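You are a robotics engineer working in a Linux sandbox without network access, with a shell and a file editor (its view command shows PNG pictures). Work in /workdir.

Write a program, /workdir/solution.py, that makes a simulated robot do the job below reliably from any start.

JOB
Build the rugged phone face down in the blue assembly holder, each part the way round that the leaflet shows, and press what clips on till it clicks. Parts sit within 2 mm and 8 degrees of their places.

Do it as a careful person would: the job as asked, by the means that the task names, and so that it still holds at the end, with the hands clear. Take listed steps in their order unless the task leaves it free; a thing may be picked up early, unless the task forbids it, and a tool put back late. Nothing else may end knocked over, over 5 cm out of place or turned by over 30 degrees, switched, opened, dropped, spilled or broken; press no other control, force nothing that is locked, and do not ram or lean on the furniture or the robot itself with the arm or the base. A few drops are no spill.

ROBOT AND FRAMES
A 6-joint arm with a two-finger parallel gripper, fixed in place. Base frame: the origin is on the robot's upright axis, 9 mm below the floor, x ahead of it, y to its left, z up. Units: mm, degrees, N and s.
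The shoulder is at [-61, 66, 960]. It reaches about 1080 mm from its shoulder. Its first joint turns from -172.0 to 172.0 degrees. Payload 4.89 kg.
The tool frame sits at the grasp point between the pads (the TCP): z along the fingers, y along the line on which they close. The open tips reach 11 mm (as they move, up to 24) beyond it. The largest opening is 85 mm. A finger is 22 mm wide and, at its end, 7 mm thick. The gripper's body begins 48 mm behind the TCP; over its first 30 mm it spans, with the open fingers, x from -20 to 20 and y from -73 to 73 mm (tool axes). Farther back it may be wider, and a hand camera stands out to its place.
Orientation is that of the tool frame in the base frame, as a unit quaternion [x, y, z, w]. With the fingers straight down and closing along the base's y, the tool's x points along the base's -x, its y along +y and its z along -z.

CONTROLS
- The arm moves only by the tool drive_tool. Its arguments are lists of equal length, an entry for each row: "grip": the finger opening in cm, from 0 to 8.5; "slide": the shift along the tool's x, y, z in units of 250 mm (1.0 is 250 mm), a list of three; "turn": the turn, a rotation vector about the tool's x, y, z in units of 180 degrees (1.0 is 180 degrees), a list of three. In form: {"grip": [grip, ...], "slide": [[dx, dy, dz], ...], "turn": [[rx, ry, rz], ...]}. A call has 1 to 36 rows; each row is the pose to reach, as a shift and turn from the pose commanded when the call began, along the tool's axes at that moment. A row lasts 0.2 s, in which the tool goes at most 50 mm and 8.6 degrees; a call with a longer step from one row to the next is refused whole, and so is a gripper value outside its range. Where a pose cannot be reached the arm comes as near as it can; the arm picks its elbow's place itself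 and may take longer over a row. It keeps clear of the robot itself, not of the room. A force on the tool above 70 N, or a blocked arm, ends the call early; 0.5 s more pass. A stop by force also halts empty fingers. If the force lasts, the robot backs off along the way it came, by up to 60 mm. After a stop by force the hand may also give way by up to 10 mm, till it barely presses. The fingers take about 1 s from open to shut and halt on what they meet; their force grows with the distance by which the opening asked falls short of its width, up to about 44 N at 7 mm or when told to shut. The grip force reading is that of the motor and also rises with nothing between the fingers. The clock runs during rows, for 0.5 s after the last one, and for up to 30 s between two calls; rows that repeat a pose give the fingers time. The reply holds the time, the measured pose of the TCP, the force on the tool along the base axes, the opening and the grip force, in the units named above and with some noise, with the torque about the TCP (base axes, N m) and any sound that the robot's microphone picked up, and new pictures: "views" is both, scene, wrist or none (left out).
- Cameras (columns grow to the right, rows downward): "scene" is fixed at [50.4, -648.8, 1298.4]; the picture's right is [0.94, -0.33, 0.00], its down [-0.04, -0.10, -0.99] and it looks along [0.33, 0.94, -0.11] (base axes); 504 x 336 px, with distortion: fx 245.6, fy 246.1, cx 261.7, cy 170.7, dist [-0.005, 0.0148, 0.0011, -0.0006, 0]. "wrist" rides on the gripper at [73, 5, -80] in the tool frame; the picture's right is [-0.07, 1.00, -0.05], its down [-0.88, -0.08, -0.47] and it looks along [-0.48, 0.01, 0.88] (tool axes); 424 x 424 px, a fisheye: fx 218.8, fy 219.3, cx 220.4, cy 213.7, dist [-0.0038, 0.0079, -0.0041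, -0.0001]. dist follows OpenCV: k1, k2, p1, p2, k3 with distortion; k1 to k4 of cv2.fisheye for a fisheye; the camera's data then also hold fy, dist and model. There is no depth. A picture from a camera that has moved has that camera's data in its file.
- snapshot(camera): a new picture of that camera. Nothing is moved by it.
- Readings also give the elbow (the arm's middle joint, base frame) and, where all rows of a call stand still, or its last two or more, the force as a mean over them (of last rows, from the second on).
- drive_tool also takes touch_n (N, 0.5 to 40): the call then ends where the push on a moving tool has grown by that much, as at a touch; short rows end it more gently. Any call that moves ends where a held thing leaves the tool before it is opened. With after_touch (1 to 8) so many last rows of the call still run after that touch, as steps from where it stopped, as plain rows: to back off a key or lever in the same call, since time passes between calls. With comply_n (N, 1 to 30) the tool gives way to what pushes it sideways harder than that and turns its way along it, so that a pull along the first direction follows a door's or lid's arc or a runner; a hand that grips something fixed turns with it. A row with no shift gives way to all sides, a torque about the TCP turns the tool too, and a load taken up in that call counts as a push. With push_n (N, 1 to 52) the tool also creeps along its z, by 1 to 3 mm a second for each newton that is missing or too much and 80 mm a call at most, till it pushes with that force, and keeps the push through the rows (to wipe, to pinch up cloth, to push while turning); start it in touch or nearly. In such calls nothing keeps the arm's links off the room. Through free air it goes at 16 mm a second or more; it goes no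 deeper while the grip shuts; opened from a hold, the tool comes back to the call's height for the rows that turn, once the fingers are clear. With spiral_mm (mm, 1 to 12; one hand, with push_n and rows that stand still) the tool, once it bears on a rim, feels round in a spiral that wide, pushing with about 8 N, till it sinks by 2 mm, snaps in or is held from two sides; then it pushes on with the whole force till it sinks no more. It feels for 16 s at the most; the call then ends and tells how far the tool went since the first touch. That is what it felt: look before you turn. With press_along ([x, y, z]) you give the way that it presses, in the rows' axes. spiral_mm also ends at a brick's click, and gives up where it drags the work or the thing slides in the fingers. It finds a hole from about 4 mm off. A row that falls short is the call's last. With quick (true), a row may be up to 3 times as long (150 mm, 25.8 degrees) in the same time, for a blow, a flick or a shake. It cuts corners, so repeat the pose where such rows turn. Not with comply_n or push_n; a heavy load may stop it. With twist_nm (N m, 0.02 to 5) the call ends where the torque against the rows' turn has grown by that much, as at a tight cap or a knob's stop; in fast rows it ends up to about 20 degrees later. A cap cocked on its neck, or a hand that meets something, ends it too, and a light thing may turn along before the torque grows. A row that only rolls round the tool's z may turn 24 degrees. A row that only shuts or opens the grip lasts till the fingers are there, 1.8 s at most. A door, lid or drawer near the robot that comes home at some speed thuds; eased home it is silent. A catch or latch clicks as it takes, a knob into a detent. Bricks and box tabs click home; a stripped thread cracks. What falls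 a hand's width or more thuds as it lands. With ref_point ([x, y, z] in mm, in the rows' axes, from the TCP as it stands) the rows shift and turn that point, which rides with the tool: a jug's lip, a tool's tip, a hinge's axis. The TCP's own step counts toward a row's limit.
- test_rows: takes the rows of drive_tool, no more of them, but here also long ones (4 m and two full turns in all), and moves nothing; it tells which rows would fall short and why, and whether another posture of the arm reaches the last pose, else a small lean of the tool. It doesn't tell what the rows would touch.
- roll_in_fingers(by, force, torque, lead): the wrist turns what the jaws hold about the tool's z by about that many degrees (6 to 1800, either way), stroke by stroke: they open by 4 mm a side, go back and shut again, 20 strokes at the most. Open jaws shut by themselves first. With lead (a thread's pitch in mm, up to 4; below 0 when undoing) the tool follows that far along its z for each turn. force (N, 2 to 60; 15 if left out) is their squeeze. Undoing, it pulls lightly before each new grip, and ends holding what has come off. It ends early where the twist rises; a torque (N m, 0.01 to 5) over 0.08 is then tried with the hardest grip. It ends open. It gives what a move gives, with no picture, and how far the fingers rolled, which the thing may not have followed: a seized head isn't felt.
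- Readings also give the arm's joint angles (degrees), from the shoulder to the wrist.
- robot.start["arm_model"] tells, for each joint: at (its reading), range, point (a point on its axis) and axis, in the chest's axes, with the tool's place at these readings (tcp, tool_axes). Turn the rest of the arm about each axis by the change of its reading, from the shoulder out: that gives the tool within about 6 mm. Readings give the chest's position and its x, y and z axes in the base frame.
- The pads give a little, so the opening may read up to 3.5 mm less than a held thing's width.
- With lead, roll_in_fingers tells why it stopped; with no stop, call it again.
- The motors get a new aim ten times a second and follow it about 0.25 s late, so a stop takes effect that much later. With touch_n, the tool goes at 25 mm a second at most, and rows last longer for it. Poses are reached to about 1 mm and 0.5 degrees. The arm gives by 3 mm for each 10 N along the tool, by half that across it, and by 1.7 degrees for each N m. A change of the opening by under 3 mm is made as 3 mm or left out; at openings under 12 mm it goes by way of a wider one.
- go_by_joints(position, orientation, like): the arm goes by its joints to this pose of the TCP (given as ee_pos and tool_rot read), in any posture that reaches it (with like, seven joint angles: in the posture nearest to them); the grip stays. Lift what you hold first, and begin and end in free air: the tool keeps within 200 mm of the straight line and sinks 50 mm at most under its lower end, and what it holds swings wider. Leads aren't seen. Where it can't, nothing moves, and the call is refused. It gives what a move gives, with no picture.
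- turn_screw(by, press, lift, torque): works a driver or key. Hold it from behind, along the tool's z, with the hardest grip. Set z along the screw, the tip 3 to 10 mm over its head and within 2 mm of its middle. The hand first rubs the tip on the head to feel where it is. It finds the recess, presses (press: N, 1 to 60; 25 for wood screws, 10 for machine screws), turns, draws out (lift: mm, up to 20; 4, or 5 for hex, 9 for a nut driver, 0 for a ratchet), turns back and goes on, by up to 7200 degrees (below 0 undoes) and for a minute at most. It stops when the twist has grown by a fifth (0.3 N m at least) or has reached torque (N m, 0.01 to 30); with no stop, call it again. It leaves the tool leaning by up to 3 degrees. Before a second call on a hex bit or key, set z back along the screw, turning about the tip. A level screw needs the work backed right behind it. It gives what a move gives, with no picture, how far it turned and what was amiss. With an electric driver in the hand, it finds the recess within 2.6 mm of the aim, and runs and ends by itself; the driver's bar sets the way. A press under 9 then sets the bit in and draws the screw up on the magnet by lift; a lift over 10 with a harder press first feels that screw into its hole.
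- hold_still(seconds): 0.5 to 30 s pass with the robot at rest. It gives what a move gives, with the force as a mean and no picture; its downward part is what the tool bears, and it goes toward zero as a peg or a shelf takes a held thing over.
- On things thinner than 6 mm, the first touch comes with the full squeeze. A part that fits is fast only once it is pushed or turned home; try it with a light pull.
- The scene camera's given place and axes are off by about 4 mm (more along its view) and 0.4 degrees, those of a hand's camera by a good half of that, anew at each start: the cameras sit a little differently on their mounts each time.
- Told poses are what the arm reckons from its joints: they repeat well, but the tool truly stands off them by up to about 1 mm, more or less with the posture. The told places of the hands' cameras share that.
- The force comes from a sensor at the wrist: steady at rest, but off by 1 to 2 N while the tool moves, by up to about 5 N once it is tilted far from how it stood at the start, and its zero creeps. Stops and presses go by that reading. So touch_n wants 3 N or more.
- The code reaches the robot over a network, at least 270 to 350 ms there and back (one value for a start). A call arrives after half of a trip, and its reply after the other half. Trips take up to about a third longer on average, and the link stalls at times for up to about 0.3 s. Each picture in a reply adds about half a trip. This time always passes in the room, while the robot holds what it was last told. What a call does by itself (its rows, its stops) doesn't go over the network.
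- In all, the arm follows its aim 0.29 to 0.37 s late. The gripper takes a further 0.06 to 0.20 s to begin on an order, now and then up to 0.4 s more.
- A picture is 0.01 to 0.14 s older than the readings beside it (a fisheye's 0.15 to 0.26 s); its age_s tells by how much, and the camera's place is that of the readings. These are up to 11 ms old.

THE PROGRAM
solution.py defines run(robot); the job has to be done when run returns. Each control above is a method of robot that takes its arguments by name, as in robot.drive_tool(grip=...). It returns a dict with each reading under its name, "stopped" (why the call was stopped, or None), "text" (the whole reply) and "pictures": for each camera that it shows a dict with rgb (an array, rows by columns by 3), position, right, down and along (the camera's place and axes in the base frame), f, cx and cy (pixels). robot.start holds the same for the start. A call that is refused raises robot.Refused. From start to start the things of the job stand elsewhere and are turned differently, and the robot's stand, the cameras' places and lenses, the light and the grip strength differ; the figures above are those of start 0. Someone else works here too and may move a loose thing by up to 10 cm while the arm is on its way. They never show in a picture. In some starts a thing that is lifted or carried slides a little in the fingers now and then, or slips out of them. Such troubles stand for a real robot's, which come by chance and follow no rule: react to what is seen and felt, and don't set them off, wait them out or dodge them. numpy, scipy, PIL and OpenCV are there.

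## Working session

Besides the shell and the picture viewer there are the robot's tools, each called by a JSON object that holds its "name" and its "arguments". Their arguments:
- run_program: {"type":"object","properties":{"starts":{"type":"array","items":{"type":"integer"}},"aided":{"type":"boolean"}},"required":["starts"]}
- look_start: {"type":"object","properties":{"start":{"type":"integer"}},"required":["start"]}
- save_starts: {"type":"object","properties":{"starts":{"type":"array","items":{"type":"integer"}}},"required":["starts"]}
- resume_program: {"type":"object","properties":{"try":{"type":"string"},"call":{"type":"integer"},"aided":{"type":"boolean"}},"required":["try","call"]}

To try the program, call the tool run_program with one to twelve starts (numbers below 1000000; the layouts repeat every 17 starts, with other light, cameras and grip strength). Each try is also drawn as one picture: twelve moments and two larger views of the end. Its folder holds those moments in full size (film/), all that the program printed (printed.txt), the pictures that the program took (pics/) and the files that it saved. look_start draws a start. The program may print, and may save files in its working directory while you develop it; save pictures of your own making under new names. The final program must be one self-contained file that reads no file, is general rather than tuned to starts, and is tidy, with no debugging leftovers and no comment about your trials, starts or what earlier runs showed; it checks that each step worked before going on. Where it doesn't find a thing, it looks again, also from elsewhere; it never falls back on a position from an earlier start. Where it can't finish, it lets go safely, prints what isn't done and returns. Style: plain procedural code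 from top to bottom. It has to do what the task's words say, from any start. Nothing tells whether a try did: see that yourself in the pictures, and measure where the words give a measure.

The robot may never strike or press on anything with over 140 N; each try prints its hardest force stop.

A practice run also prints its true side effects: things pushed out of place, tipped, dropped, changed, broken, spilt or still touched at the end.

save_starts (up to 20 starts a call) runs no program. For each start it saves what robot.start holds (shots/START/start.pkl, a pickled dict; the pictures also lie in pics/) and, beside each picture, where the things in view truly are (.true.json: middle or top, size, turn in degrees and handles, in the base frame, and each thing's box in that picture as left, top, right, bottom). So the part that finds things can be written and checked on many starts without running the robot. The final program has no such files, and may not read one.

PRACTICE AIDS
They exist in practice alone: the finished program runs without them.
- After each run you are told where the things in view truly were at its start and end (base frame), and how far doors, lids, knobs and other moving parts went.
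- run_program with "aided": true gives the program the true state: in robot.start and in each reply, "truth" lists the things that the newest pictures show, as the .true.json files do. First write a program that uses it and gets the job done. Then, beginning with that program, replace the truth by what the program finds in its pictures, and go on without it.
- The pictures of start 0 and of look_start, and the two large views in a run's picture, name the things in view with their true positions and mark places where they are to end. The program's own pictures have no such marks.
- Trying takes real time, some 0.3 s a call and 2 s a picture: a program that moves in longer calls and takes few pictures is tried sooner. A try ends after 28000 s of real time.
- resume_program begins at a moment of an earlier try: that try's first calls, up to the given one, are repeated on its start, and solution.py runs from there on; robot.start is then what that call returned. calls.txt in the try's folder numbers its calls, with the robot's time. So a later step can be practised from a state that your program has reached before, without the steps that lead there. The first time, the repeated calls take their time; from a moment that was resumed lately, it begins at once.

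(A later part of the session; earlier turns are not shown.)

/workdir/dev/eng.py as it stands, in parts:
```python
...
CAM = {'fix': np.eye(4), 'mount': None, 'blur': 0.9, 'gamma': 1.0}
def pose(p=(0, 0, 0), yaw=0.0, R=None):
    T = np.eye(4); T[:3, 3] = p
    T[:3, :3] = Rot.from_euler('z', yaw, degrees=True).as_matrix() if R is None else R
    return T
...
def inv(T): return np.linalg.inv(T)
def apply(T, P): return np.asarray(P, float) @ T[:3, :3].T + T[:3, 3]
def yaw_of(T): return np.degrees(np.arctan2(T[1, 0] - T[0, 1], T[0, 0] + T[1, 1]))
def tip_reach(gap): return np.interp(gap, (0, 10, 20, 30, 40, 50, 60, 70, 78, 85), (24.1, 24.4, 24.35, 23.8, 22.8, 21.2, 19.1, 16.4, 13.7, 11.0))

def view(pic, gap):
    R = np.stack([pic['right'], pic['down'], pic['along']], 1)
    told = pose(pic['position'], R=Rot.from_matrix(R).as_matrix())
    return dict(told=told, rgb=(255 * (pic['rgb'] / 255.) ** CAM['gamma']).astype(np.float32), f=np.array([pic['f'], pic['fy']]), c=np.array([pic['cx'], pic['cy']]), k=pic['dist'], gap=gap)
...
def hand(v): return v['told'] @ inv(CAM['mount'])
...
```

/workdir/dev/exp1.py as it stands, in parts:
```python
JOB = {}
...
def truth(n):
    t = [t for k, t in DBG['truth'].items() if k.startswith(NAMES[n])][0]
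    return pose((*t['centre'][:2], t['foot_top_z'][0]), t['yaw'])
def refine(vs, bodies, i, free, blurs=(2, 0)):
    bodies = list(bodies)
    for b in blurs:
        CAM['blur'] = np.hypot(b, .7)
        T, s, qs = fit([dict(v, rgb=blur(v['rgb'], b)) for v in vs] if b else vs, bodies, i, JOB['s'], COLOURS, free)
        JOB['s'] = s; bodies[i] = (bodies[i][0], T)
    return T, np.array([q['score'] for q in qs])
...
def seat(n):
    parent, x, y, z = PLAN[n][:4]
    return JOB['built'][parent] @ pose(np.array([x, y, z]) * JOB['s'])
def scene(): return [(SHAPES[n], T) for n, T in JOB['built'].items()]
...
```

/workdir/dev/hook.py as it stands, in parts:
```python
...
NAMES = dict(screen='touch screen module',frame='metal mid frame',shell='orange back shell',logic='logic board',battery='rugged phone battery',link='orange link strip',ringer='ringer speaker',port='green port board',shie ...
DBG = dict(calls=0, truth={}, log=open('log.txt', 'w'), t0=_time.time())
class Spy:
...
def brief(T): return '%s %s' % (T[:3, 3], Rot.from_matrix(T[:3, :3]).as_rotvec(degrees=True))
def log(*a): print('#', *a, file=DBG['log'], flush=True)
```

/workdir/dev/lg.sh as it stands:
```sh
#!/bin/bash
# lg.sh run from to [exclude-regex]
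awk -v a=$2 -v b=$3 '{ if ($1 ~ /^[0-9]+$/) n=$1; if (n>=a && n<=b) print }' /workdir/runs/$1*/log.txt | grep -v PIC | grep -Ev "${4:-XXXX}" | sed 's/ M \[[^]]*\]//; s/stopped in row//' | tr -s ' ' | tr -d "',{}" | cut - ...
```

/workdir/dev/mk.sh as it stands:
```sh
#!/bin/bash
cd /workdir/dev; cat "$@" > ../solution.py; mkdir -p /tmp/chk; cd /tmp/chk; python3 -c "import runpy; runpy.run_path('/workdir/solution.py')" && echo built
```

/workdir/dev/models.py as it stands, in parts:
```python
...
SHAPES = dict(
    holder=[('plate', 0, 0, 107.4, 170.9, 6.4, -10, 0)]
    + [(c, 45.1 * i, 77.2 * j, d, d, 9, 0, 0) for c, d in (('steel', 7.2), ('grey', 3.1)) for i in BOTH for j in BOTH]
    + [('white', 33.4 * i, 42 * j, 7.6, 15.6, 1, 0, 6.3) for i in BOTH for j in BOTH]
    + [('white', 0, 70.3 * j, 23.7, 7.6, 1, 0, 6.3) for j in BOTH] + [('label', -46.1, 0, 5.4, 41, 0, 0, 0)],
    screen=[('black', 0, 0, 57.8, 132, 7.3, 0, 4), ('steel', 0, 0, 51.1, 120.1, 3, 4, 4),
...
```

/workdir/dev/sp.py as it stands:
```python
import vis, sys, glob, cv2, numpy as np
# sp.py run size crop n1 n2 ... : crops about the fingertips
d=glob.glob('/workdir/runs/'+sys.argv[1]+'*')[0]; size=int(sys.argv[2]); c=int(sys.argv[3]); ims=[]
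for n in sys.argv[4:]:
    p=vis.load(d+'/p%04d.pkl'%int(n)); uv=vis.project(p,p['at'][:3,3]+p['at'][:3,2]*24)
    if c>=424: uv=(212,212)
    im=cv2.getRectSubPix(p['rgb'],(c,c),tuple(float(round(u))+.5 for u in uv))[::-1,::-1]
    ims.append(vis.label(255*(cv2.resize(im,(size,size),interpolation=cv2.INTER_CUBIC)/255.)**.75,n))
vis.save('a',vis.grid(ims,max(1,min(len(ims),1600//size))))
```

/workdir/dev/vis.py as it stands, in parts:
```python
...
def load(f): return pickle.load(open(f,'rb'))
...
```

View /workdir/pics/a.png

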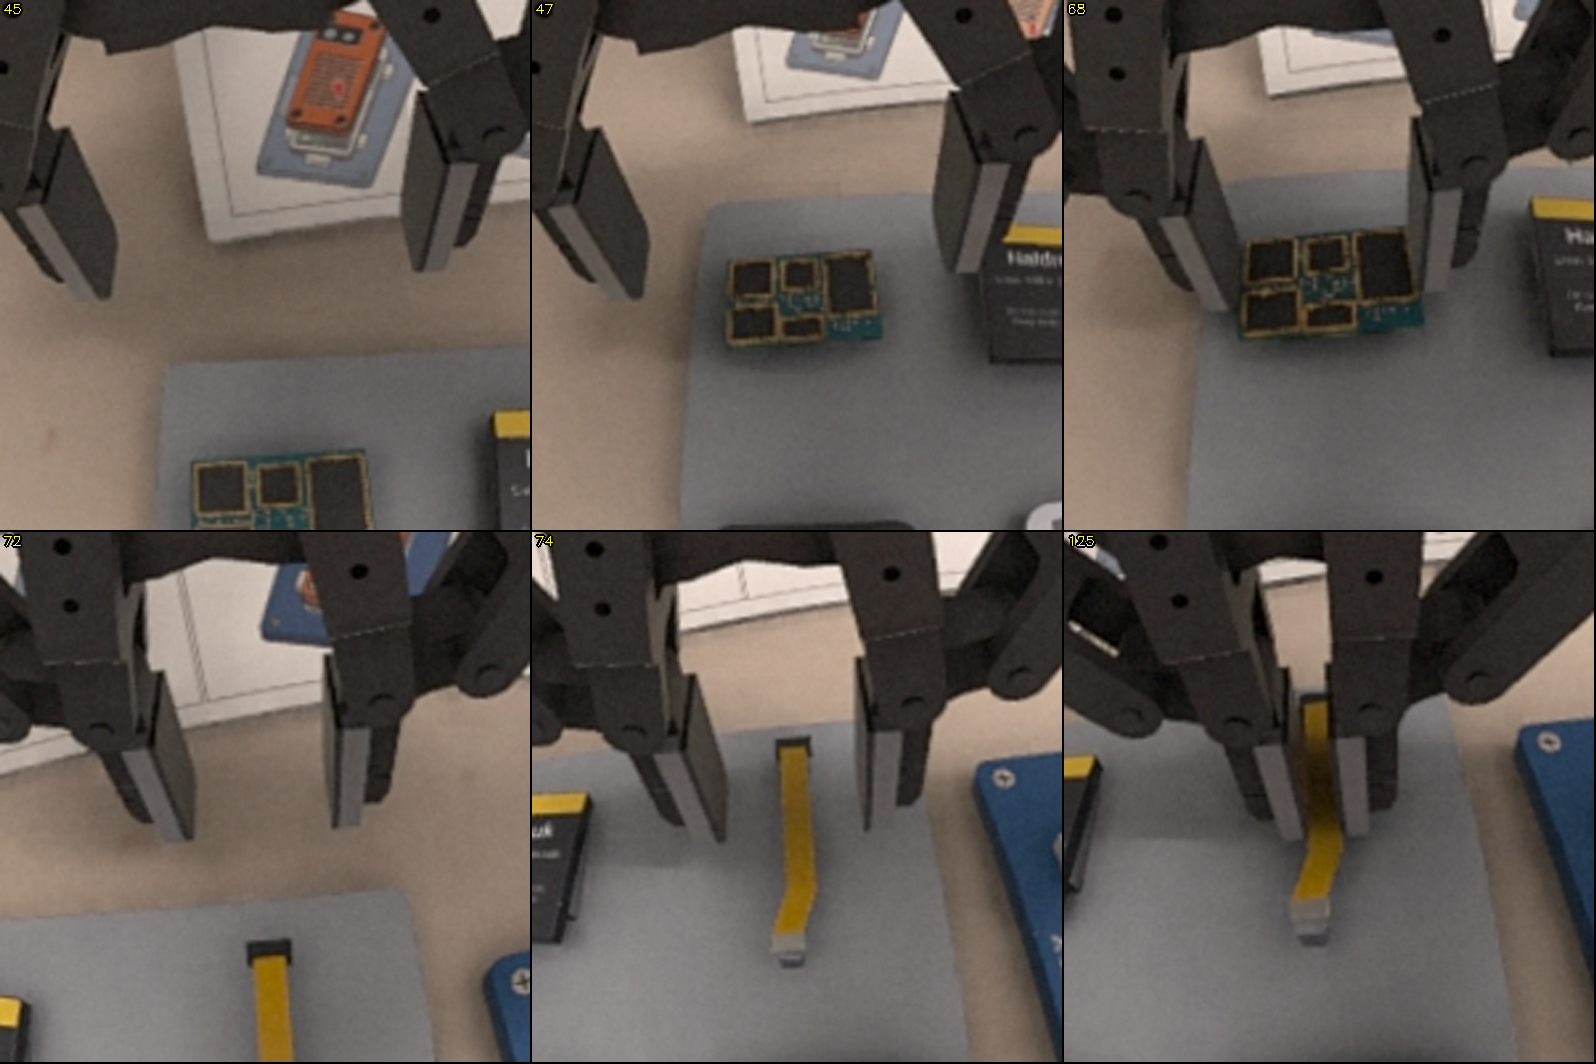

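```bash
cd /workdir
cd dev; cat > arm.py <<'E'
DOWN = np.diag([-1.0, 1.0, -1.0])
ARM = {}

def note(reply):
    ARM['reply'] = reply; ARM['gap'] = reply['finger_gap']
    ARM['at'] = pose(reply['ee_pos'], R=Rot.from_quat(reply['tool_rot']).as_matrix())
    ARM['force'] = np.array(reply.get('mean force') or reply['wrist_force'])
    return reply

def begin(robot):
    ARM['robot'] = robot; note(robot.start); ARM['aim'] = ARM['at'].copy(); ARM['grip'] = min(85.0, ARM['gap'])
    ARM['axis'] = np.add(robot.start['chest position'], (60, 0, 0))
    CAM['mounts'] = []

def posture(T):
    w = T[:3, 3] - 242 * T[:3, 2] - ARM['axis']
    a = np.arctan2(w[1], w[0]) - np.arcsin(min(1, 134 / np.hypot(w[0], w[1])))
    n = np.array([-np.sin(a), np.cos(a), 0]); b = np.cross(T[:3, 2], n); b /= np.linalg.norm(b)
    return np.linalg.norm(w - 134 * n - 100 * b), np.degrees(np.arctan2(T[:3, 1] @ b, T[:3, 1] @ n))

def reachable(T, stretch=806):
    d, j6 = posture(T)
    return d < stretch and abs(j6) < 171

def upright(p, yaw): return pose(p, yaw) @ pose(R=DOWN)
def shifted(T, d): return pose(d) @ T
def raised(T, h): return shifted(T, (0, 0, h))

def line(A, B, step):
    turn = Rot.from_matrix(A[:3, :3].T @ B[:3, :3]); q = turn.as_quat()
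    roll = (2 * np.arctan2(q[2], q[3]) + np.pi) % (2 * np.pi) - np.pi
    lean = (turn * Rot.from_rotvec([0, 0, -roll])).as_rotvec()
    need = np.radians(posture(B)[1] - posture(A)[1]); roll += 2 * np.pi * np.round((need - roll) / (2 * np.pi))
    d = B[:3, 3] - A[:3, 3]
    n = int(np.ceil(max(np.linalg.norm(d) / step, np.degrees(np.hypot(roll, np.linalg.norm(lean))) / 8.2, 0.5)))
    return [pose(A[:3, 3] + f * d, R=A[:3, :3] @ (Rot.from_rotvec(f * lean) * Rot.from_rotvec([0, 0, f * roll])).as_matrix()) for f in np.arange(1, n + 1) / n]

def drive(rows, grip=None, free=True, **options):
    if grip is not None: ARM['grip'] = float(np.clip(grip, 0, 85))
    for k in range(0, len(rows), 36):
        part = rows[k:k + 36]; A = ARM['aim']; B = part[-1]; steps = [inv(A) @ T for T in part]
        reply = note(ARM['robot'].drive_tool(grip=[ARM['grip'] / 10] * len(part), slide=[(D[:3, 3] / 250).tolist() for D in steps],
                     turn=[(Rot.from_matrix(D[:3, :3]).as_rotvec() / np.pi).tolist() for D in steps], **options))
        off = (ARM['at'] - B)[:3, 3]; turn = Rot.from_matrix(ARM['at'][:3, :3] @ B[:3, :3].T).as_rotvec()
        if 'measured one' in reply['text']: ARM['aim'] = ARM['at']
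        elif 'push_n' in options or 'touch_n' in options:
            way = A[:3, 2] if 'push_n' in options else (B - A)[:3, 3]
            ARM['aim'] = shifted(B, way * (way @ off) / (way @ way))
        elif free or reply['stopped']:
            gain = 0.2 * (max(np.linalg.norm(D[:3, 3]) for D in steps) > 2.5)
            ARM['aim'] = pose(B[:3, 3] + off * np.where(abs(off) > 1, 1, gain),
                              R=Rot.from_rotvec(turn * np.where(abs(turn) > 0.011, 1, gain / 2)).as_matrix() @ B[:3, :3])
        else: ARM['aim'] = B
        if reply['stopped']: break
    return reply

def go(*places, grip=None, step=45, rest=0, **options):
    rows = []; A = ARM['aim']
    for B in places: rows += line(A, B, step); A = B
    reply = drive(rows + [A] * rest, grip, **options)
    return reply

def look():
    pic = ARM['robot'].snapshot(camera='wrist')['pictures']['wrist']
    v = view(pic, ARM['gap'])
    if len(CAM['mounts']) < 12:
        CAM['mounts'].append(inv(ARM['at']) @ v['told']); m = np.array(CAM['mounts'])
        CAM['mount'] = pose(m[:, :3, 3].mean(0), R=Rot.from_matrix(m[:, :3, :3]).mean().as_matrix())
    return v
E
cat > exp3.py <<'E'
RNG = np.random.default_rng(1)
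# name: parent, x, y, z, camera side (yaw of tool x in the part), width, grasp point, tip height over the foot (mm), symmetry
PLAN = dict(screen=('holder', 0, 0, 0, -90, 58, (0, 0), 4, 3.9, 1), frame=('holder', 0, 0, 4, -90, 58, (0, 0), 5.2, 4.8, 1),
  ear=('frame', 0, 56, 3.2, 0, 8, (-3, 0), 5.4, 3.6, 2), selfie=('frame', -16, 56, 3.2, 0, 9, (-5.5, 0), 5.6, 3.7, 4), motor=('frame', 16, 56, 3.2, 180, 10, (5.5, 0), 5.4, 3.8, 12),
  port=('frame', -11.5, -51, 3.2, 0, 16, (0, 0), 3, 3, 1), ringer=('frame', 13.5, -51, 3.2, 180, 16, (1.5, 0), 6.2, 4, 2),
  logic=('frame', 0, 31.5, 3.2, -90, 50, (0, 0), 1.8, 3.1, 1),
  wide=('logic', 0, 8, 1.6, 0, 10, (-5, 0), 5.6, 3.7, 4), large=('logic', -16, 8, 1.6, 0, 13, (-4, 0), 5.6, 3.7, 4),
  reader=('logic', -15.5, -9, 1.6, 90, 14, (0, -5), 5.2, 3.5, 2), shield=('logic', 16, 3, 1.6, 180, 22, (4, 0), 5.2, 3.5, 2),
  battery=('frame', 0, -14, 3.2, -90, 46, (0, 0), 6, 3.8, 1), link=('frame', -1.55, -13.6, 4.8, -90, 8, (1.55, 0), 5.2, 3.3, 1),
  shell=('frame', 0, 0, 4, -90, 58, (0, 0), 9.8, 6.5, 1), guard=('shell', -7, 39.5, 7.6, 0, 19, (0, 0), 5.2, 3.6, 2), bumper=('shell', 20, -56, 7.6, 90, 9, (0, -5), 5.6, 3.9, 12))
def settle(T, tol, tries=10, lift=4):
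    for k in range(tries):
        e = (T - ARM['at'])[:3, 3]
        if (abs(e) <= np.array(tol) * (1 + k / 8)).all(): break
        go(shifted(T, (*RNG.uniform(-2, 2, 2) * (tol[0] < .4), lift)), T, step=3)
    log('settled', k, (ARM['at'] - T)[:3, 3])
def stereo(G, grip):
    vs = []
    for d in ((-60, 0, -14), (0, 0, -14)):
        V = G @ pose(d)
        if not reachable(raised(V, 15)): continue
        go(raised(V, 15), V, grip=grip, rest=2); vs.append(look())
    return vs
def wiggle(r, force):
    A = ARM['aim']; rows = [shifted(A, r * np.array([np.cos(a), np.sin(a), 0])) for a in RNG.uniform(0, 6.3) + np.arange(18) * np.pi / 8]
    drive([A] * 3 + rows + [A] * 4, push_n=force)
def do(n, P=None):
    s = JOB['s']; parent, x, y, z, yaw, width, off, edge, depth, sym = PLAN[n]; width *= s
    tip = edge * s - depth
    G = upright((off[0] * s, off[1] * s, tip + tip_reach(width)), yaw + 180)
    P = truth(n) if P is None else P
    P = min([P @ pose(yaw=360 * k / sym) for k in range(sym)], key=lambda P: abs(posture(P @ G)[1]))
    P[2, 3] = 753.8 if P[1, 3] < 380 else 752.4
    go(raised(ARM['aim'], 10), raised(P @ G, 35))
    vs = stereo(P @ G, min(85, width + 25))
    P, sc = refine(vs, [(SHAPES[n], P)], 0, (0, 1, 5) if sym < 5 else (0, 1)); log(n, 'found', brief(P), sc)
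    if sym > 5: P = pose(P[:3, 3], yaw_of(P))
    go(raised(P @ G, 12), grip=width + 7, rest=3); go(P @ G, step=5); settle(P @ G, (.7, .7, .2))
    held = inv(ARM['at']) @ P; go(grip=width - 6, rest=3)
    held = inv(G) @ pose(np.array([np.cos(np.radians(yaw)), np.sin(np.radians(yaw)), 0]) * (held - inv(G))[0, 3] - (0, 0, (held - inv(G))[2, 3]))
    go(raised(ARM['aim'], 25), step=8, rest=1); v = look()
    U, sc = refine([v], [(SHAPES[n], hand(v) @ held)], 0, (0, 1, 5) if sym < 5 else (0, 1), (1.2, 0)); log('held', brief(inv(hand(v) @ held) @ U), sc)
    T = seat(n) @ inv(held); up = {'screen': 8.5, 'shell': 9, 'link': 6}.get(n, 6.5)
    go(raised(ARM['aim'], 15), raised(T, 30), raised(T, up), rest=2); v = look()
    B = scene() + [(SHAPES[n], hand(v) @ held)]
    U, sc = refine([v], B, len(B) - 1, (0, 1, 5) if sym < 5 else (0, 1), (1.2, 0)); log('held', brief(inv(hand(v) @ held) @ U), sc)
    if width > 30 or n in ('link', 'port'): held = inv(hand(v)) @ U
    U = hand(v) @ held; B[-1] = (SHAPES[n], U)
    Q, sc = refine([v], B, list(JOB['built']).index(parent), (0, 1, 5), (0,)); log('parent', brief(inv(JOB['built'][parent]) @ Q), sc)
    S = Q @ inv(JOB['built'][parent]) @ seat(n)
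    turn = pose(yaw=yaw_of(S) - yaw_of(U))
    T = upright(S[:3, 3] - apply(turn, (U - hand(v))[:3, 3]), yaw_of(turn @ hand(v) @ pose(R=DOWN)))
    def rel(t): log(t, brief(inv(S) @ ARM['at'] @ held))
    settle(raised(T, up - 1), (.16, .16, 1))
    rel('hover'); go(raised(ARM['aim'], -up - 5), step=.8, touch_n=3); rel('touch')
    go(rest=8, push_n=4); rel('push4')
    if tip > .5 or width > 52:
        for r in (.8, 1.3):
            if (inv(S) @ ARM['at'] @ held)[2, 3] > 1.2: wiggle(r, 4); rel('wiggle')
    go(rest=6, push_n=1.5); rel('push1')
    go(grip=max(width + 4, 12.3), rest=3, free=False); go(raised(ARM['aim'], 15), step=5)
    def check(t):
        vs = stereo(S @ G, min(85, width + 25)); B = scene() + [(SHAPES[n], S)]
        U, sc = refine(vs, B, len(B) - 1, (0, 1, 2, 5) if sym < 5 else (0, 1, 2)); log(t, brief(inv(S) @ U), sc, [list(t.values())[1:6] for k, t in DBG['truth'].items() if k == NAMES[n]])
        return U
    U = check('placed')
    top = max(l[7] for l in SHAPES[n]) * s
    for px, py, pyaw in PRESS.get(n, [(0, 0, 90)]):
        K = S @ upright((px * s, py * s, top + tip_reach(0)), pyaw)
        go(raised(K, 12), grip=0, rest=5); go(raised(K, 4), step=4); go(raised(K, -5), step=1, touch_n=3); log('top', ARM['at'][2, 3] - K[2, 3])
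        for r in (.8, 1.3):
            if ARM['at'][2, 3] - K[2, 3] > .8: wiggle(r, 4); log('top wiggle', ARM['at'][2, 3] - K[2, 3])
        for f in (10, 25, 48): go(rest=10, push_n=f); log('top', f, ARM['at'][:3, 3] - K[:3, 3], ARM['reply']['moment'])
        go(rest=10, push_n=2)
        go(raised(K, 20), step=5)
    JOB['built'][n] = check('pressed'); JOB['built'][n][2, 3] = S[2, 3]
    _pk.dump((JOB, CAM, {k: ARM[k] for k in ('aim', 'grip')}, DBG['calls'], DBG['truth']), open('state_%s.pk' % n, 'wb')); log('STATE', n, DBG['calls'], _time.time() - DBG['t0'])
PRESS = dict(link=[(1.5, 30, 0), (-2.8, -33, 0)], reader=[(0, 0, 0)])
def run(robot):
    begin(Spy(robot)); J, C, A, n, tr = _pk.load(open('/workdir/runs/009_start14/state_screen.pk', 'rb')); JOB.update(J); CAM.update(C); DBG['truth'].update(tr)
    DBG['truth']['touch screen module']['centre'][1] = 653; JOB['built'].pop('screen')
    go(upright((550, 500, 850), 0))
    for n in PLAN: do(n)
E
./mk.sh eng.py models.py arm.py hook.py exp1.py exp3.py
```

```text
built
```

{"name": "run_program", "arguments": {"starts": [14], "aided": true}}

```text
start 14: the program crashed; ended at 919 s after 449 calls; force stops 2, the hardest at 72 N; side effects: none; picture: runs/015_start14/film.png
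truly, at the start (base frame, mm): touch screen module middle [524.0, 653.0, 755.0], turned -90.0 degrees; logic board middle [652.0, 656.0, 755.0], turned -87.0 degrees; ringer speaker middle [590.0, 103.0, 757.0], turned 93.0 degrees; green port board middle [541.0, 239.0, 757.0], turned 64.0 degrees; rugged phone battery middle [651.0, 573.0, 756.0], turned -90.0 degrees; metal mid frame middle [524.0, 572.0, 756.0], turned -90.0 degrees; large camera middle [637.0, 99.0, 757.0], turned 67.0 degrees; copper shield can middle [640.0, 147.0, 757.0], turned -91.0 degrees; white card reader middle [587.0, 196.0, 757.0], turned -114.0 degrees; orange link strip middle [652.0, 494.0, 756.0], turned -90.0 degrees; orange back shell middle [525.0, 492.0, 758.0], turned -90.0 degrees; black lens guard middle [535.0, 172.0, 757.0], turned -91.0 degrees; module board middle [562.0, 172.0, 748.0], turned -91.0 degrees; square microscope column middle [570.0, -43.0, 766.0], turned -85.0 degrees; stand parts board middle [628.0, -111.0, 748.0], turned -85.0 degrees; leaflet middle [870.0, 482.0, 876.0], turned -82.0 degrees
truly, at the end (base frame, mm): touch screen module middle [601.0, 381.0, 752.0], turned -85.0 degrees; logic board middle [630.0, 384.0, 758.0], turned -84.0 degrees; ringer speaker middle [556.0, 365.0, 760.0], turned 95.0 degrees; green port board middle [554.0, 388.0, 760.0], turned -85.0 degrees; rugged phone battery middle [651.0, 573.0, 756.0], turned -90.0 degrees; metal mid frame middle [601.0, 381.0, 757.0], turned -85.0 degrees; copper shield can middle [637.0, 172.0, 750.0], turned -110.0 degrees; orange link strip middle [652.0, 494.0, 756.0], turned -90.0 degrees; orange back shell middle [525.0, 492.0, 758.0], turned -90.0 degrees; black lens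 guard middle [535.0, 172.0, 757.0], turned -91.0 degrees; black rubber bumper middle [484.0, 104.0, 757.0], turned 89.0 degrees; black rubber bumper middle [483.0, 197.0, 757.0], turned -91.0 degrees; black rubber bumper middle [482.0, 150.0, 757.0], turned -91.0 degrees; black rubber bumper middle [586.0, 145.0, 757.0], turned 92.0 degrees; module board middle [562.0, 172.0, 748.0], turned -91.0 degrees; square microscope column middle [570.0, -43.0, 766.0], turned -85.0 degrees
Traceback (most recent call last):
  File "solution.py", line 477, in run
    for n in PLAN: do(n)
                   ~~^^^
  File "solution.py", line 443, in do
    Q, sc = refine([v], B, list(JOB['built']).index(parent), (0, 1, 5), (0,)); log('parent', brief(inv(JOB['built'][parent]) @ Q), sc)
            ~~~~~~^^^^^^^^^^^^^^^^^^^^^^^^^^^^^^^^^^^^^^^^^^^^^^^^^^^^^^^^^^^
  File "solution.py", line 308, in refine
    T, s, qs = fit([dict(v, rgb=blur(v['rgb'], b)) for v in vs] if b else vs, bodies, i, JOB['s'], COLOURS, free)
               ~~~^^^^^^^^^^^^^^^^^^^^^^^^^^^^^^^^^^^^^^^^^^^^^^^^^^^^^^^^^^^^^^^^^^^^^^^^^^^^^^^^^^^^^^^^^^^^^^^
  File "solution.py", line 149, in fit
    d[free] = np.linalg.solve(H[np.ix_(free, free)] + 1e-3 * np.eye(len(free)), g[free])
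                              ~^^^^^^^^^^^^^^^^^^^^
TypeError: 'int' object is not subscriptable
```

```bash
cd /workdir; grep -E '^#|click|sound|thud|left the|force on' runs/015*/log.txt | grep -vE 'top (10|25)|push1|hover' | tr -s ' ' | tr -d "',{}" | sed 's/^# //' | cut -c1-230 | awk '{printf "%s%s", $0, (/STATE/ ? "\n\n" : "; ")}'
```

```text
screen found [523.55 652.03 752.4 ] [ 0. 0. -89.55] [0.94 0.93]; settled 0 [-0.15 0.47 0.09]; held [-0. 0.02 -0. ] [ 0. -0. 0.02] [0.93]; held [0.02 0.02 0. ] [0. 0. 0.01] [0.92]; parent [-0.01 -0. 0. ] [0. 0. 0.] [0.86]; settled 1 [-0.1 0.02 -0.04]; touch [-0.01 0.11 0.56] [-0.12 -0.11 -0.09]; push4 [0.05 0.1 0.56] [-0.11 0.01 -0.09]; placed [0.37 0.02 0.36] [ 0. 0. -0.13] [0.94 0.91] [[[601.0 381.0 752.0] [54.0 122.0 4.0] -85.0 0 [750.0 754.0]]]; top 0.44925690325703727; top 48 [ 1.14 0.76 -0.55] [-0.17 0.37 -0.02]; pressed [0.19 0.46 0.38] [ 0. 0. -0.1] [0.94 0.92] [[[602.0 381.0 752.0] [54.0 122.0 4.0] -85.0 0 [750.0 754.0]]]; STATE screen 35 48.10787296295166

frame found [524.12 571.56 752.4 ] [ 0. 0. -89.56] [0.93 0.89]; settled 1 [-0.02 -0.26 -0.13]; held [0.04 0.1 0. ] [-0. 0. -0.01] [0.9]; held [0.12 0.02 0. ] [ 0. -0. -0.13] [0.91]; parent [-0.19 0.04 0. ] [0. 0. 0.03] [0.85]; settled 8 [-0.06 0.31 0.25]; touch [ 0.06 -0.11 1.65] [-0.24 -0.33 0.42]; push4 [0.3 0.2 1.45] [-0.12 -0.11 -0.15]; wiggle [0.41 0.29 1.45] [-0.12 -0.11 -0.15]; wiggle [ 0.18 -0.08 1.45] [-0.12 -0.11 -0.15]; placed [0.1 0.11 0.96] [ 0. 0. -0.08] [0.92 0.92] [[[602.0 382.0 758.0] [54.0 122.0 5.0] -85.0 0 [756.0 760.0]]]; top -0.18750092169523214; top 48 [ 0.71 0.18 -2.39] [-0.21 0.43 -0.01]; pressed [ 0.05 -0.18 0.1 ] [ 0. 0. -0.06] [0.92 0.92] [[[601.0 382.0 757.0] [54.0 122.0 5.0] -85.0 0 [754.0 759.0]]]; STATE frame 79 113.96297335624695

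ear found [643.54 242.9 753.8 ] [ 0. 0. 157.35] [0.88 0.87]; settled 2 [ 0.39 -0.13 0.07]; held [-0.59 0.29 -0. ] [-0. -0. -0.04] [0.82]; held [-0.69 0.19 0. ] [-0. -0. -6.12] [0.54]; parent [-0.26 -0.45 0. ] [ 0. 0. -0.08] [0.85]; settled 9 [0.58 0.18 0.08]; touch [0.35 0.24 0.61] [-0.01 -0.32 0.17]; push4 [0.24 0.48 0.4 ] [ 0.07 -0.25 0.17]; placed [0.29 1.37 3.54] [ 0. 0. -0.28] [0.83 0.66] [[[653.0 387.0 760.0] [14.0 7.0 5.0] 95.0 0 [757.0 762.0]]]; top -0.025966555660829727; top 48 [-0.25 -0.04 -0.73] [-0.25 0.28 0.01]; pressed [-0.08 1.22 1.27] [0. 0. 0.17] [0.84 0.72] [[[653.0 387.0 760.0] [14.0 7.0 5.0] 95.0 0 [757.0 762.0]]]; STATE ear 124 170.20236325263977

selfie found [589.11 238.17 753.8 ] [ -0. -0. -172.1] [0.91 0.75]; settled 0 [-0.26 0.13 -0.04]; held [0. 0.05 0. ] [ 0. 0. -1.38] [0.88]; held [-0.27 0.06 0. ] [-0. 0. 4.02] [0.86]; parent [-0.18 0.4 0. ] [0. 0. 0.07] [0.91]; settled 5 [ 0.08 -0.12 -0.41]; touch [0.08 0.01 0.68] [ 0.16 -0.01 -0.14]; push4 [0.09 0.11 0.58] [ 0.16 -0.01 -0.14]; placed [-0.13 -0.45 -0.07] [ 0. 0. -13.4] [0.86 0.8 ] [[[652.0 401.0 760.0] [8.0 8.0 6.0] 5.0 0 [757.0 763.0]]]; top -0.3678478076532201; top 48 [ 0.6 0.46 -1.17] [-0.3 0.27 0.01]; pressed [ 0.49 -0.09 0.77] [ 0. 0. -8.18] [0.87 0.84] [[[652.0 401.0 760.0] [8.0 8.0 6.0] 5.0 0 [757.0 763.0]]]; STATE selfie 162 220.6891770362854

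motor found [486.07 241.69 753.8 ] [ 0. 0. 27.] [0.94 0.64]; settled 0 [-0.11 0.49 0.11]; held [ 0.14 0.13 -0. ] [-0. -0. -0.] [0.85]; held [0.91 0.37 0. ] [ 0. -0. -0.] [0.66]; parent [0.72 0.08 0. ] [0. 0. 0.14] [0.91]; settled 1 [-0.12 0.04 -0.52]; touch [-0.21 -0. 0.69] [ 0.09 0.24 -0.05]; push4 [-0.3 0.11 0.69] [ 0.09 0.24 -0.05]; placed [0.06 0.76 1.23] [ 0. 0. -0.] [0.64 0.68] [[[655.0 371.0 760.0] [9.0 9.0 5.0] -25.0 1 [758.0 763.0]]]; top 0.07403344433919301; top 48 [ 0.53 0.46 -0.63] [-0.26 0.3 0.01]; pressed [0.43 1.01 0.43] [ 0. 0. -0.] [0.56 0.59] [[[655.0 371.0 760.0] [9.0 9.0 5.0] -25.0 0 [757.0 762.0]]]; STATE motor 196 270.93351912498474

port found [540.42 238.25 753.8 ] [ 0. 0. 63.25] [0.89 0.9 ]; settled 0 [-0.22 0.25 -0.06]; held [0.75 0.2 0. ] [-0. -0. -0.27] [0.87]; held [0.36 0.37 0. ] [ 0. 0. -2.64] [0.8]; parent [0.13 0.95 0. ] [0. 0. 0.] [0.83]; settled 9 [ 0.15 0.47 -0.52]; touch [-0.4 0.05 2.28] [ 0. 0.16 -0.28]; push4 [ 0.2 -0. 2.18] [ 0. 0.16 -0.28]; placed [ 0.75 -0.29 0.85] [ 0. 0. -0.37] [0.87 0.9 ] [[[554.0 387.0 760.0] [22.0 15.0 5.0] -85.0 0 [757.0 762.0]]]; top 0.0030928183429068667; top 48 [ 1.51 1.37 -1. ] [-0.19 0.58 -0.05]; pressed [ 0.46 -0.23 1.49] [ 0. 0. -0.32] [0.89 0.86] [[[553.0 387.0 760.0] [22.0 15.0 5.0] -84.0 0 [757.0 762.0]]]; STATE port 239 342.54967069625854

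ringer found [589.12 103.09 753.8 ] [ 0. 0. -87.12] [0.83 0.79]; settled 1 [-0.09 0.4 -0.13]; held [-0.12 0.03 0. ] [-0. 0. 1.32] [0.76]; held [-0.3 0.1 0. ] [-0. -0. 1.19] [0.81]; parent [ 0.43 -0. 0. ] [ 0. 0. -0.04] [0.86]; settled 8 [ 0.2 0.06 -0.42]; touch [-0.38 -0.47 1.78] [ 0.01 0.16 -0.03]; push4 [-0.36 -0.27 0.38] [ 0.01 0.16 -0.03]; placed [-0.14 -0.34 1.57] [0. 0. 0.24] [0.87 0.69] [[[555.0 364.0 760.0] [19.0 15.0 6.0] 95.0 0 [757.0 763.0]]]; top -0.16784780765317464; 274 do 533.9 push_n: 25 [555.5 364.2 786.0] F [-1.06 0.54 8.66] M [-0.12 0.16 0.06] gap 0.0 0.0 37.3 stops so far: 1 the hardest at 70 N | stopped in row 2: the force on the tool passed its limit at 70 N (the readings are from aft; 275 do 536.4 push_n: 48 [558.8 368.7 786.9] F [-5.21 3.08 32.55] M [-0.21 0.07 0.02] gap 0.0 0.0 37.7 stops so far: 2 the hardest at 72 N | stopped in row 9: the force on the tool passed its limit at 72 N (the readings are from af; top 48 [3.79 4.91 0.73] [-0.21 0.07 0.02]; pressed [-0.66 0.97 0.05] [ 0. 0. -0.59] [0.88 0.85] [[[556.0 365.0 760.0] [19.0 15.0 6.0] 95.0 0 [757.0 763.0]]]; STATE ringer 281 404.17169189453125

logic found [651.75 655.48 752.4 ] [ 0. 0. -87.24] [0.7]; settled 3 [-0.35 0.22 -0.15]; held [0.06 0.19 0. ] [ 0. -0. 0.24] [0.74]; held [0.09 0.63 0. ] [-0. 0. 0.03] [0.7]; parent [0.14 0.84 0. ] [ 0. 0. -0.27] [0.77]; settled 8 [-0.14 0.07 0.48]; touch [-0.01 -0.2 3.98] [-0.13 -0.34 0.24]; push4 [-0.05 -0.16 3.78] [-0.01 -0.23 0.24]; placed [-0.57 0.03 0.36] [0. 0. 0.51] [0.71 0.79] [[[631.0 385.0 758.0] [46.0 31.0 3.0] -84.0 0 [757.0 760.0]]]; top -0.20032279968370403; top 48 [ 0.24 0.63 -0.7 ] [-0.26 0.41 0.0]; pressed [-0.54 0.21 0.36] [0. 0. 0.54] [0.71 0.79] [[[631.0 385.0 758.0] [46.0 31.0 3.0] -84.0 0 [757.0 760.0]]]; STATE logic 323 489.43085074424744

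wide found [640.63 193.15 753.8 ] [ 0. 0. 178.61] [0.88 0.84]; settled 0 [ 0.13 0.16 -0.07]; held [-0.14 0.02 -0. ] [-0. -0. -1.4] [0.89]; held [ 0.91 0.16 -0. ] [ 0. 0. -32.75] [0.74]; parent [-0.04 -0.25 0. ] [ 0. 0. -0.35] [0.83]; settled 1 [ 0.13 -0.14 0.19]; touch [ 0.42 -0.05 2.59] [-0.23 0.25 0.17]; push4 [ 0.42 -0.05 2.49] [-0.23 0.25 0.17]; wiggle [ 0.3 -0.24 2.49] [-0.23 0.25 0.17]; wiggle [0.29 0.45 2.49] [0.17 0.15 0.17]; placed [0.89 0.47 1.63] [ 0. 0. -0.01] [0.83 0.87] [[[639.0 385.0 763.0] [9.0 9.0 6.0] 5.0 0 [760.0 766.0]]]; top 1.5556545318630697; top wiggle 1.4556545318631606; top wiggle 1.355654531863138; top 48 [ 0.65 0.17 -0.64] [-0.18 0.22 0.01]; pressed [ 0.29 -0.87 0.49] [0. 0. 1.38] [0.79 0.75] [[[638.0 385.0 762.0] [9.0 9.0 6.0] 7.0 0 [759.0 765.0]]]; STATE wide 361 567.9420502185822

large found [636.57 98.95 753.8 ] [ 0. 0. 157.85] [0.83 0.92]; settled 0 [ 0.3 -0.45 -0.18]; held [-0.27 -0.07 0. ] [-0. 0. 1.65] [0.84]; held [-0.12 -0.01 0. ] [ 0. 0. -2.64] [0.87]; parent [-0.58 -1.09 0. ] [ 0. 0. -0.58] [0.81]; settled 2 [-0.1 0.12 -0.1 ]; touch [ 0.03 -0.18 2.19] [ 0.08 -0.08 -0.08]; push4 [-0.24 0.12 1.59] [ 0.24 -0.09 -0.08]; wiggle [-0.57 -0.16 1.49] [ 0.24 -0.09 -0.08]; wiggle [-0.21 -0.58 1.49] [ 0.24 -0.09 0.08]; placed [0.49 0.09 1.71] [0. 0. 1.07] [0.89 0.89] [[[637.0 400.0 763.0] [12.0 12.0 6.0] -174.0 0 [760.0 766.0]]]; top 1.2556545318631152; top wiggle 0.9556545318631606; top wiggle 0.8556545318631379; top 48 [ 0.53 0.27 -0.74] [-0.13 0.2 0.0]; pressed [ 0.43 0.3 -0.28] [0. 0. 3.11] [0.87 0.9 ] [[[637.0 400.0 762.0] [12.0 12.0 6.0] -174.0 0 [759.0 765.0]]]; STATE large 400 655.8965089321136

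reader found [586.21 195.43 753.8 ] [ 0. 0. 65.87] [0.97 0.89]; settled 0 [0.26 0.57 0.09]; held [ 0.08 -0.6 0. ] [0. 0. 0.44] [0.95]; held [ 0.05 -0.37 -0. ] [ 0. 0. -0.52] [0.9]; parent [ 0.55 -0.82 0. ] [0. 0. 0.19] [0.81]; settled 2 [-0.14 -0.04 0. ]; touch [-0.21 -0.16 0.32] [ 0.22 -0.24 -0.18]; push4 [-0.43 -0.05 -0.02] [-0.23 0.01 0.28]; placed [ 0.24 -0.25 0.72] [0. 0. 0.49] [0.83 0.88] [[[621.0 397.0 762.0] [13.0 10.0 5.0] 96.0 0 [760.0 765.0]]]; top 1.0757412533525894; top wiggle 0.6757412533526121; top 48 [ 0.6 0.33 -1.12] [-0.12 0.2 0.02]; pressed [ 0.24 -0.92 1.58] [ 0. 0. -0.24] [0.8 0.7] [[[620.0 397.0 761.0] [13.0 10.0 5.0] 96.0 0 [759.0 763.0]]]; STATE reader 437 718.0424394607544

shield found [639.71 146.34 753.8 ] [ 0. 0. 88.69] [0.84 0.77]; settled 0 [-0.29 -0.35 0.05]; held [-0.06 0.03 0. ] [-0. -0. -0.75] [0.66]; 448 do 917.9 [639.0 189.7 818.3] F [0.2 0.1 1.3] M [-0.03 0.01 0.02] gap 14.4 14.1 0.0 stops so far: 2 the hardest at 72 N | stopped in row 6: the held thing left the tool; the commanded pose is now the measured one; held [ 0.86 -0.07 0. ] [-0. -0. 1.34] [0.08]; 
```

```bash
cd /workdir; dev/lg.sh 015 69 75; dev/lg.sh 015 271 277;  dev/lg.sh 015 351 357; dev/lg.sh 015 443 448; grep -ilE 'click|sound|thud' -r runs/015*/ --include=*.txt; sed -n '70,74p;448p' runs/015*/calls.txt; grep -E '^27[45] ' runs/015*/log.txt
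```

```text
69 do 133.0 [601.2 381.3 785.6] F [0.5 0.8 0.5] gap 0.0 0.0 38.4 
70 do 135.3 touch_n: 3 [601.3 381.4 781.9] F [0.0 1.1 1.2] gap 0.0 0.0 37.2 7: TOUCH
# top -0.18750092169523214
71 do 138.3 push_n: 10 [601.7 381.4 781.6] F [-0.88 0.49 9.02] gap 0.0 0.0 36.9 
# top 10 [ 0.61 0.28 -0.49] [-0.11 0.06 0.01]
72 do 141.3 push_n: 25 [602.2 381.4 781.0] F [-3.15 -0.77 23.52] gap 0.0 0.0 37.1 
# top 25 [ 1.11 0.28 -1.09] [-0.11 0.16 0.01]
73 do 144.2 push_n: 48 [601.8 381.3 779.7] F [-8.7 -2.77 45.11] gap 0.0 0.0 37.5 heard: snap
# top 48 [ 0.71 0.18 -2.39] [-0.21 0.43 -0.01]
74 do 147.2 push_n: 2 [601.0 381.4 780.5] F [-0.37 0.33 7.98] gap 0.0 0.0 37.0 
75 do 149.2 [600.6 381.1 801.3] F [-0.2 0.6 -0.1] gap 0.0 0.0 37.9 
271 do 526.5 [554.8 364.3 789.8] F [0.2 0.1 1.1] gap 0.0 0.0 37.9 
272 do 528.7 touch_n: 3 [554.8 364.4 786.0] F [-0.3 0.7 1.7] gap 0.0 0.0 37.6 7: TOUCH
# top -0.16784780765317464
273 do 531.7 push_n: 10 [555.6 364.0 786.2] F [-1.58 1.25 9.16] gap 0.0 0.0 37.9 
# top 10 [0.59 0.21 0.03] [-0.06 -0.05 0.01]
274 do 533.9 push_n: 25 [555.5 364.2 786.0] F [-1.06 0.54 8.66] gap 0.0 0.0 37.3 stops so far: 1 the hardest at 70 N | 2: the force on the tool passed its limit at 70 N (the readings are from after the stop); the commanded pose is now the measured one
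# top 25 [ 0.49 0.41 -0.17] [-0.12 0.16 0.06]
275 do 536.4 push_n: 48 [558.8 368.7 786.9] F [-5.21 3.08 32.55] gap 0.0 0.0 37.7 stops so far: 2 the hardest at 72 N | 9: the force on the tool passed its limit at 72 N (the readings are from after the stop); the commanded pose is now the measured one
# top 48 [3.79 4.91 0.73] [-0.21 0.07 0.02]
276 do 539.9 push_n: 2 [557.9 368.5 786.1] F [-0.23 1.1 2.12] gap 0.0 0.0 36.6 stops so far: 2 the hardest at 72 N
277 do 541.9 [554.5 363.3 805.6] F [-0.2 0.9 0.4] gap 0.0 0.0 38.0 stops so far: 2 the hardest at 72 N
351 do/wiggle 689.9 push_n: 4 [637.7 384.5 789.2] F [-0.26 0.59 3.97] gap 0.0 0.0 36.6 stops so far: 2 the hardest at 72 N
# top wiggle 1.4556545318631606
352 do/wiggle 695.9 push_n: 4 [637.9 384.7 789.1] F [-0.26 0.75 3.94] gap 0.0 0.0 37.1 stops so far: 2 the hardest at 72 N
# top wiggle 1.355654531863138
353 do 698.8 push_n: 10 [638.8 384.8 788.9] F [-1.25 0.3 9.32] gap 0.0 0.0 37.2 stops so far: 2 the hardest at 72 N
# top 10 [ 0.65 -0.03 1.16] [-0.11 0.02 0.0]
354 do 701.8 push_n: 25 [638.8 385.0 786.9] F [-3.13 -0.11 22.06] gap 0.0 0.0 36.9 heard: snap | stops so far: 2 the hardest at 72 N
# top 25 [ 0.65 0.17 -0.84] [-0.12 0.14 0.01]
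355 do 704.7 push_n: 48 [638.8 385.0 787.1] F [-9.18 -2.98 45.02] gap 0.0 0.0 36.6 stops so far: 2 the hardest at 72 N
# top 48 [ 0.65 0.17 -0.64] [-0.18 0.22 0.01]
356 do 707.7 push_n: 2 [637.8 384.7 787.9] F [-0.97 0.23 8.32] gap 0.0 0.0 37.1 stops so far: 2 the hardest at 72 N
357 do 709.4 [637.6 384.9 806.6] F [-0.1 0.5 0.0] gap 0.0 0.0 36.1 stops so far: 2 the hardest at 72 N
443 do 910.0 [639.9 149.7 791.1] F [0.22 0.43 0.63] gap 27.4 26.8 0.1 stops so far: 2 the hardest at 72 N
444 do 911.5 [639.5 149.7 779.5] F [0.3 0.3 1.0] gap 27.4 26.8 0.0 stops so far: 2 the hardest at 72 N
# settled 0 [-0.29 -0.35 0.05]
445 do 913.5 [639.5 149.7 779.6] F [0.2 0.19 1.09] gap 14.4 20.5 25.7 stops so far: 2 the hardest at 72 N
446 do 915.5 [639.5 149.8 804.4] F [0.5 0.4 0.9] gap 14.4 20.5 25.3 stops so far: 2 the hardest at 72 N
# held [-0.06 0.03 0. ] [-0. -0. -0.75] [0.66]
448 do 917.9 [639.0 189.7 818.3] F [0.2 0.1 1.3] gap 14.4 14.1 0.0 stops so far: 2 the hardest at 72 N | 6: the held thing left the tool; the commanded pose is now the measured one
70 135.3 s drive_tool
71 138.3 s drive_tool
72 141.3 s drive_tool
73 144.2 s drive_tool
74 147.2 s drive_tool
448 917.9 s drive_tool
274 do 533.9 {'push_n': 25} [555.5, 364.2, 786.0] F [-1.06, 0.54, 8.66] M [-0.12, 0.16, 0.06] gap 0.0 0.0 37.3 stops so far: 1, the hardest at 70 N | stopped in row 2: the force on the tool passed its limit at 70 N (the readings are from after the stop); the commanded pose is now the measured one
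275 do 536.4 {'push_n': 48} [558.8, 368.7, 786.9] F [-5.21, 3.08, 32.55] M [-0.21, 0.07, 0.02] gap 0.0 0.0 37.7 stops so far: 2, the hardest at 72 N | stopped in row 9: the force on the tool passed its limit at 72 N (the readings are from after the stop); the commanded pose is now the measured one
```

```bash
cd /workdir; grep -E 'heard|STATE' runs/015*/log.txt | cut -c1-150 | sed 's/ M \[[^]]*\]//'; grep heard runs/009*/log.txt | cut -c1-200; cd dev; python3 sp.py 015 530 150 269 281 323 361 435 437
```

```text
# STATE screen 35 48.10787296295166
73 do 144.2 {'push_n': 48} [601.8, 381.3, 779.7] F [-8.7, -2.77, 45.11] gap 0.0 0.0 37.5 heard: snap
# STATE frame 79 113.96297335624695
# STATE ear 124 170.20236325263977
# STATE selfie 162 220.6891770362854
# STATE motor 196 270.93351912498474
# STATE port 239 342.54967069625854
# STATE ringer 281 404.17169189453125
# STATE logic 323 489.43085074424744
354 do 701.8 {'push_n': 25} [638.8, 385.0, 786.9] F [-3.13, -0.11, 22.06] gap 0.0 0.0 36.9 heard: snap | stops so far: 2, the ha
# STATE wide 361 567.9420502185822
392 do 793.3 {'push_n': 10} [636.3, 400.0, 787.2] F [-0.82, 0.11, 8.74] gap 0.0 0.0 36.9 heard: snap | stops so far: 2, the hardes
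# STATE large 400 655.8965089321136
429 do 877.3 {'push_n': 10} [621.1, 397.2, 785.9] F [-0.45, -0.09, 8.84] gap 0.0 0.0 36.8 heard: snap | stops so far: 2, the ha
# STATE reader 437 718.0424394607544
```

View /workdir/pics/a.png

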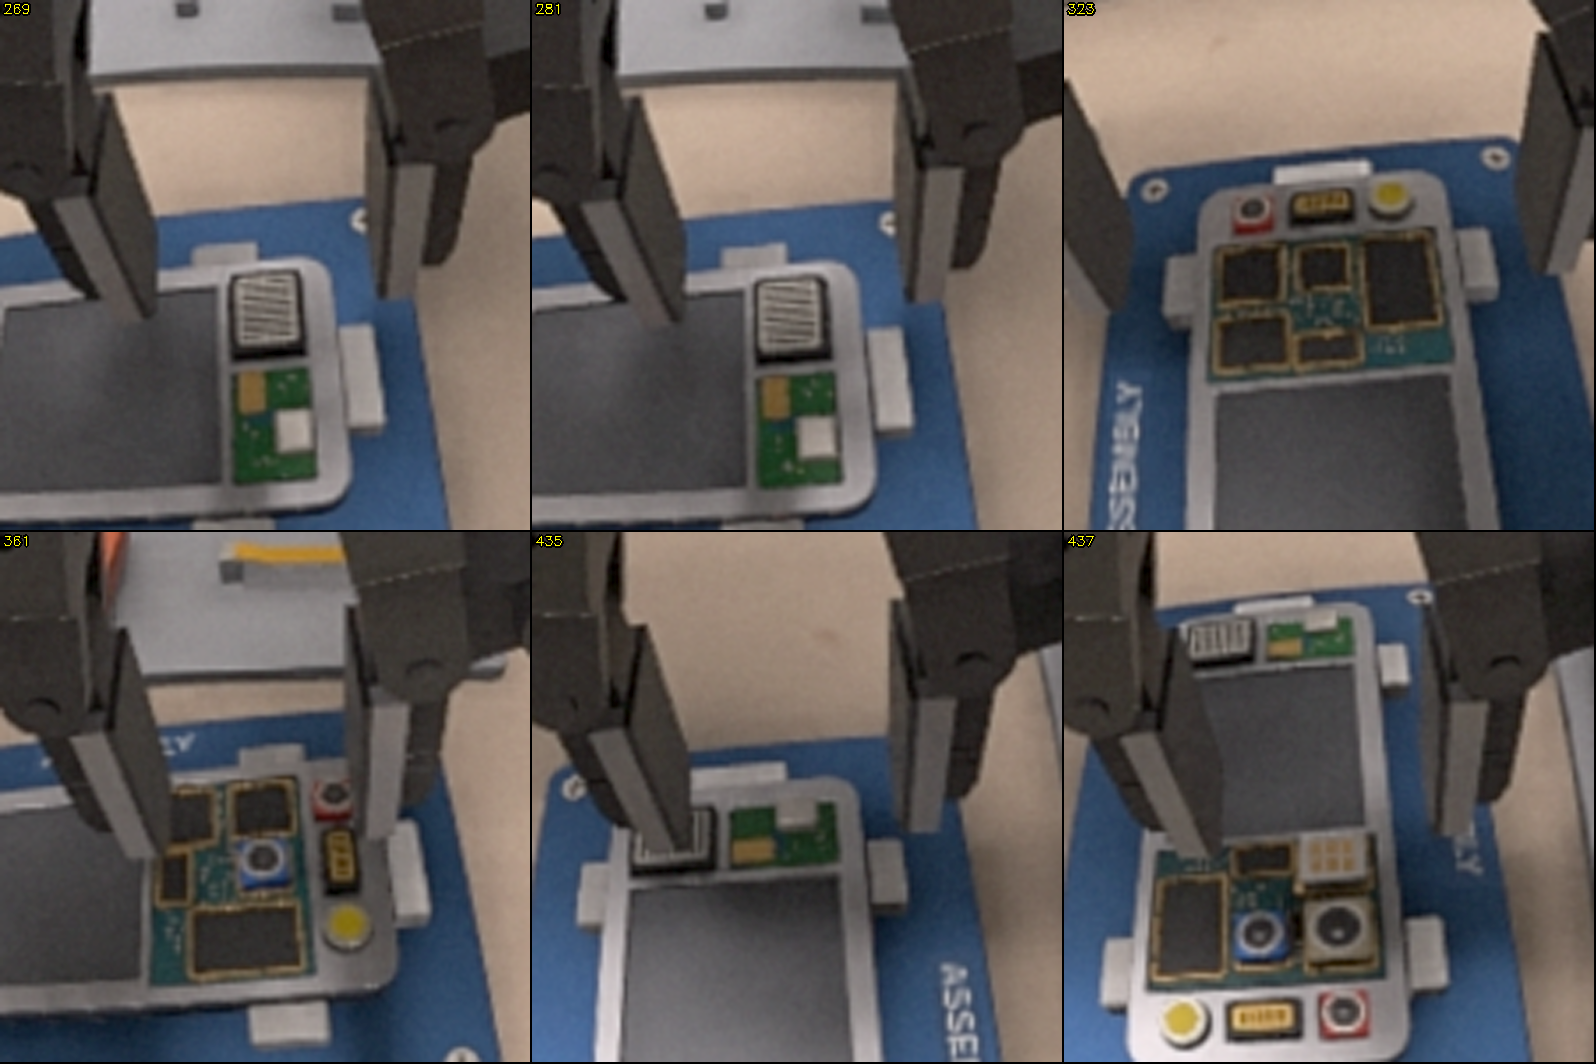

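```bash
cd /workdir
cd dev; cat > exp4.py <<'E'
def run(robot):
    begin(Spy(robot)); J, C, A, n, tr = _pk.load(open('/workdir/runs/015_start14/state_reader.pk', 'rb')); JOB.update(J); CAM.update(C); DBG['truth'].update(tr); ARM.update(A); DBG['calls'] = n
    print({k: v for k, v in robot.start.items() if k not in ('pictures', 'truth', 'text', 'arm_model')})
    for n in ('shield', 'battery', 'link', 'shell', 'guard', 'bumper'): do(n)
E
python3 - <<'E'
s=open('exp3.py').read()
s=s.replace("go(raised(ARM['aim'], 15), raised(T, 30), raised(T, up), rest=2)","go(raised(T, 18), raised(T, up), rest=2, step=20)")
s=s.replace("for f in (10, 25, 48): go(rest=10, push_n=f); log('top', f, ARM['at'][:3, 3] - K[:3, 3], ARM['reply']['moment'])","for f in (10, 20, 30, 40, 52):\n            r = go(rest=10, push_n=f); log('top', f, round(ARM['at'][2, 3] - K[2, 3], 2), r.get('heard'))\n            if 'snap' in r['text']: break")
s=s.replace("for r in (.8, 1.3):\n            if ARM","for r in ():\n            if ARM")
open('exp3.py','w').write(s)
E
./mk.sh eng.py models.py arm.py hook.py exp1.py exp3.py exp4.py
cat > sh.sh <<'E'
#!/bin/bash
grep -E '^#|left the|force on' /workdir/runs/$1*/log.txt | grep -vE "${2:-XXXX}" | tr -s ' ' | tr -d "',{}" | sed 's/^# //' | cut -c1-200 | awk '{printf "%s%s", $0, (/STATE/ ? "\n\n" : "; ")}'
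E
chmod +x sh.sh
```

```text
built
```

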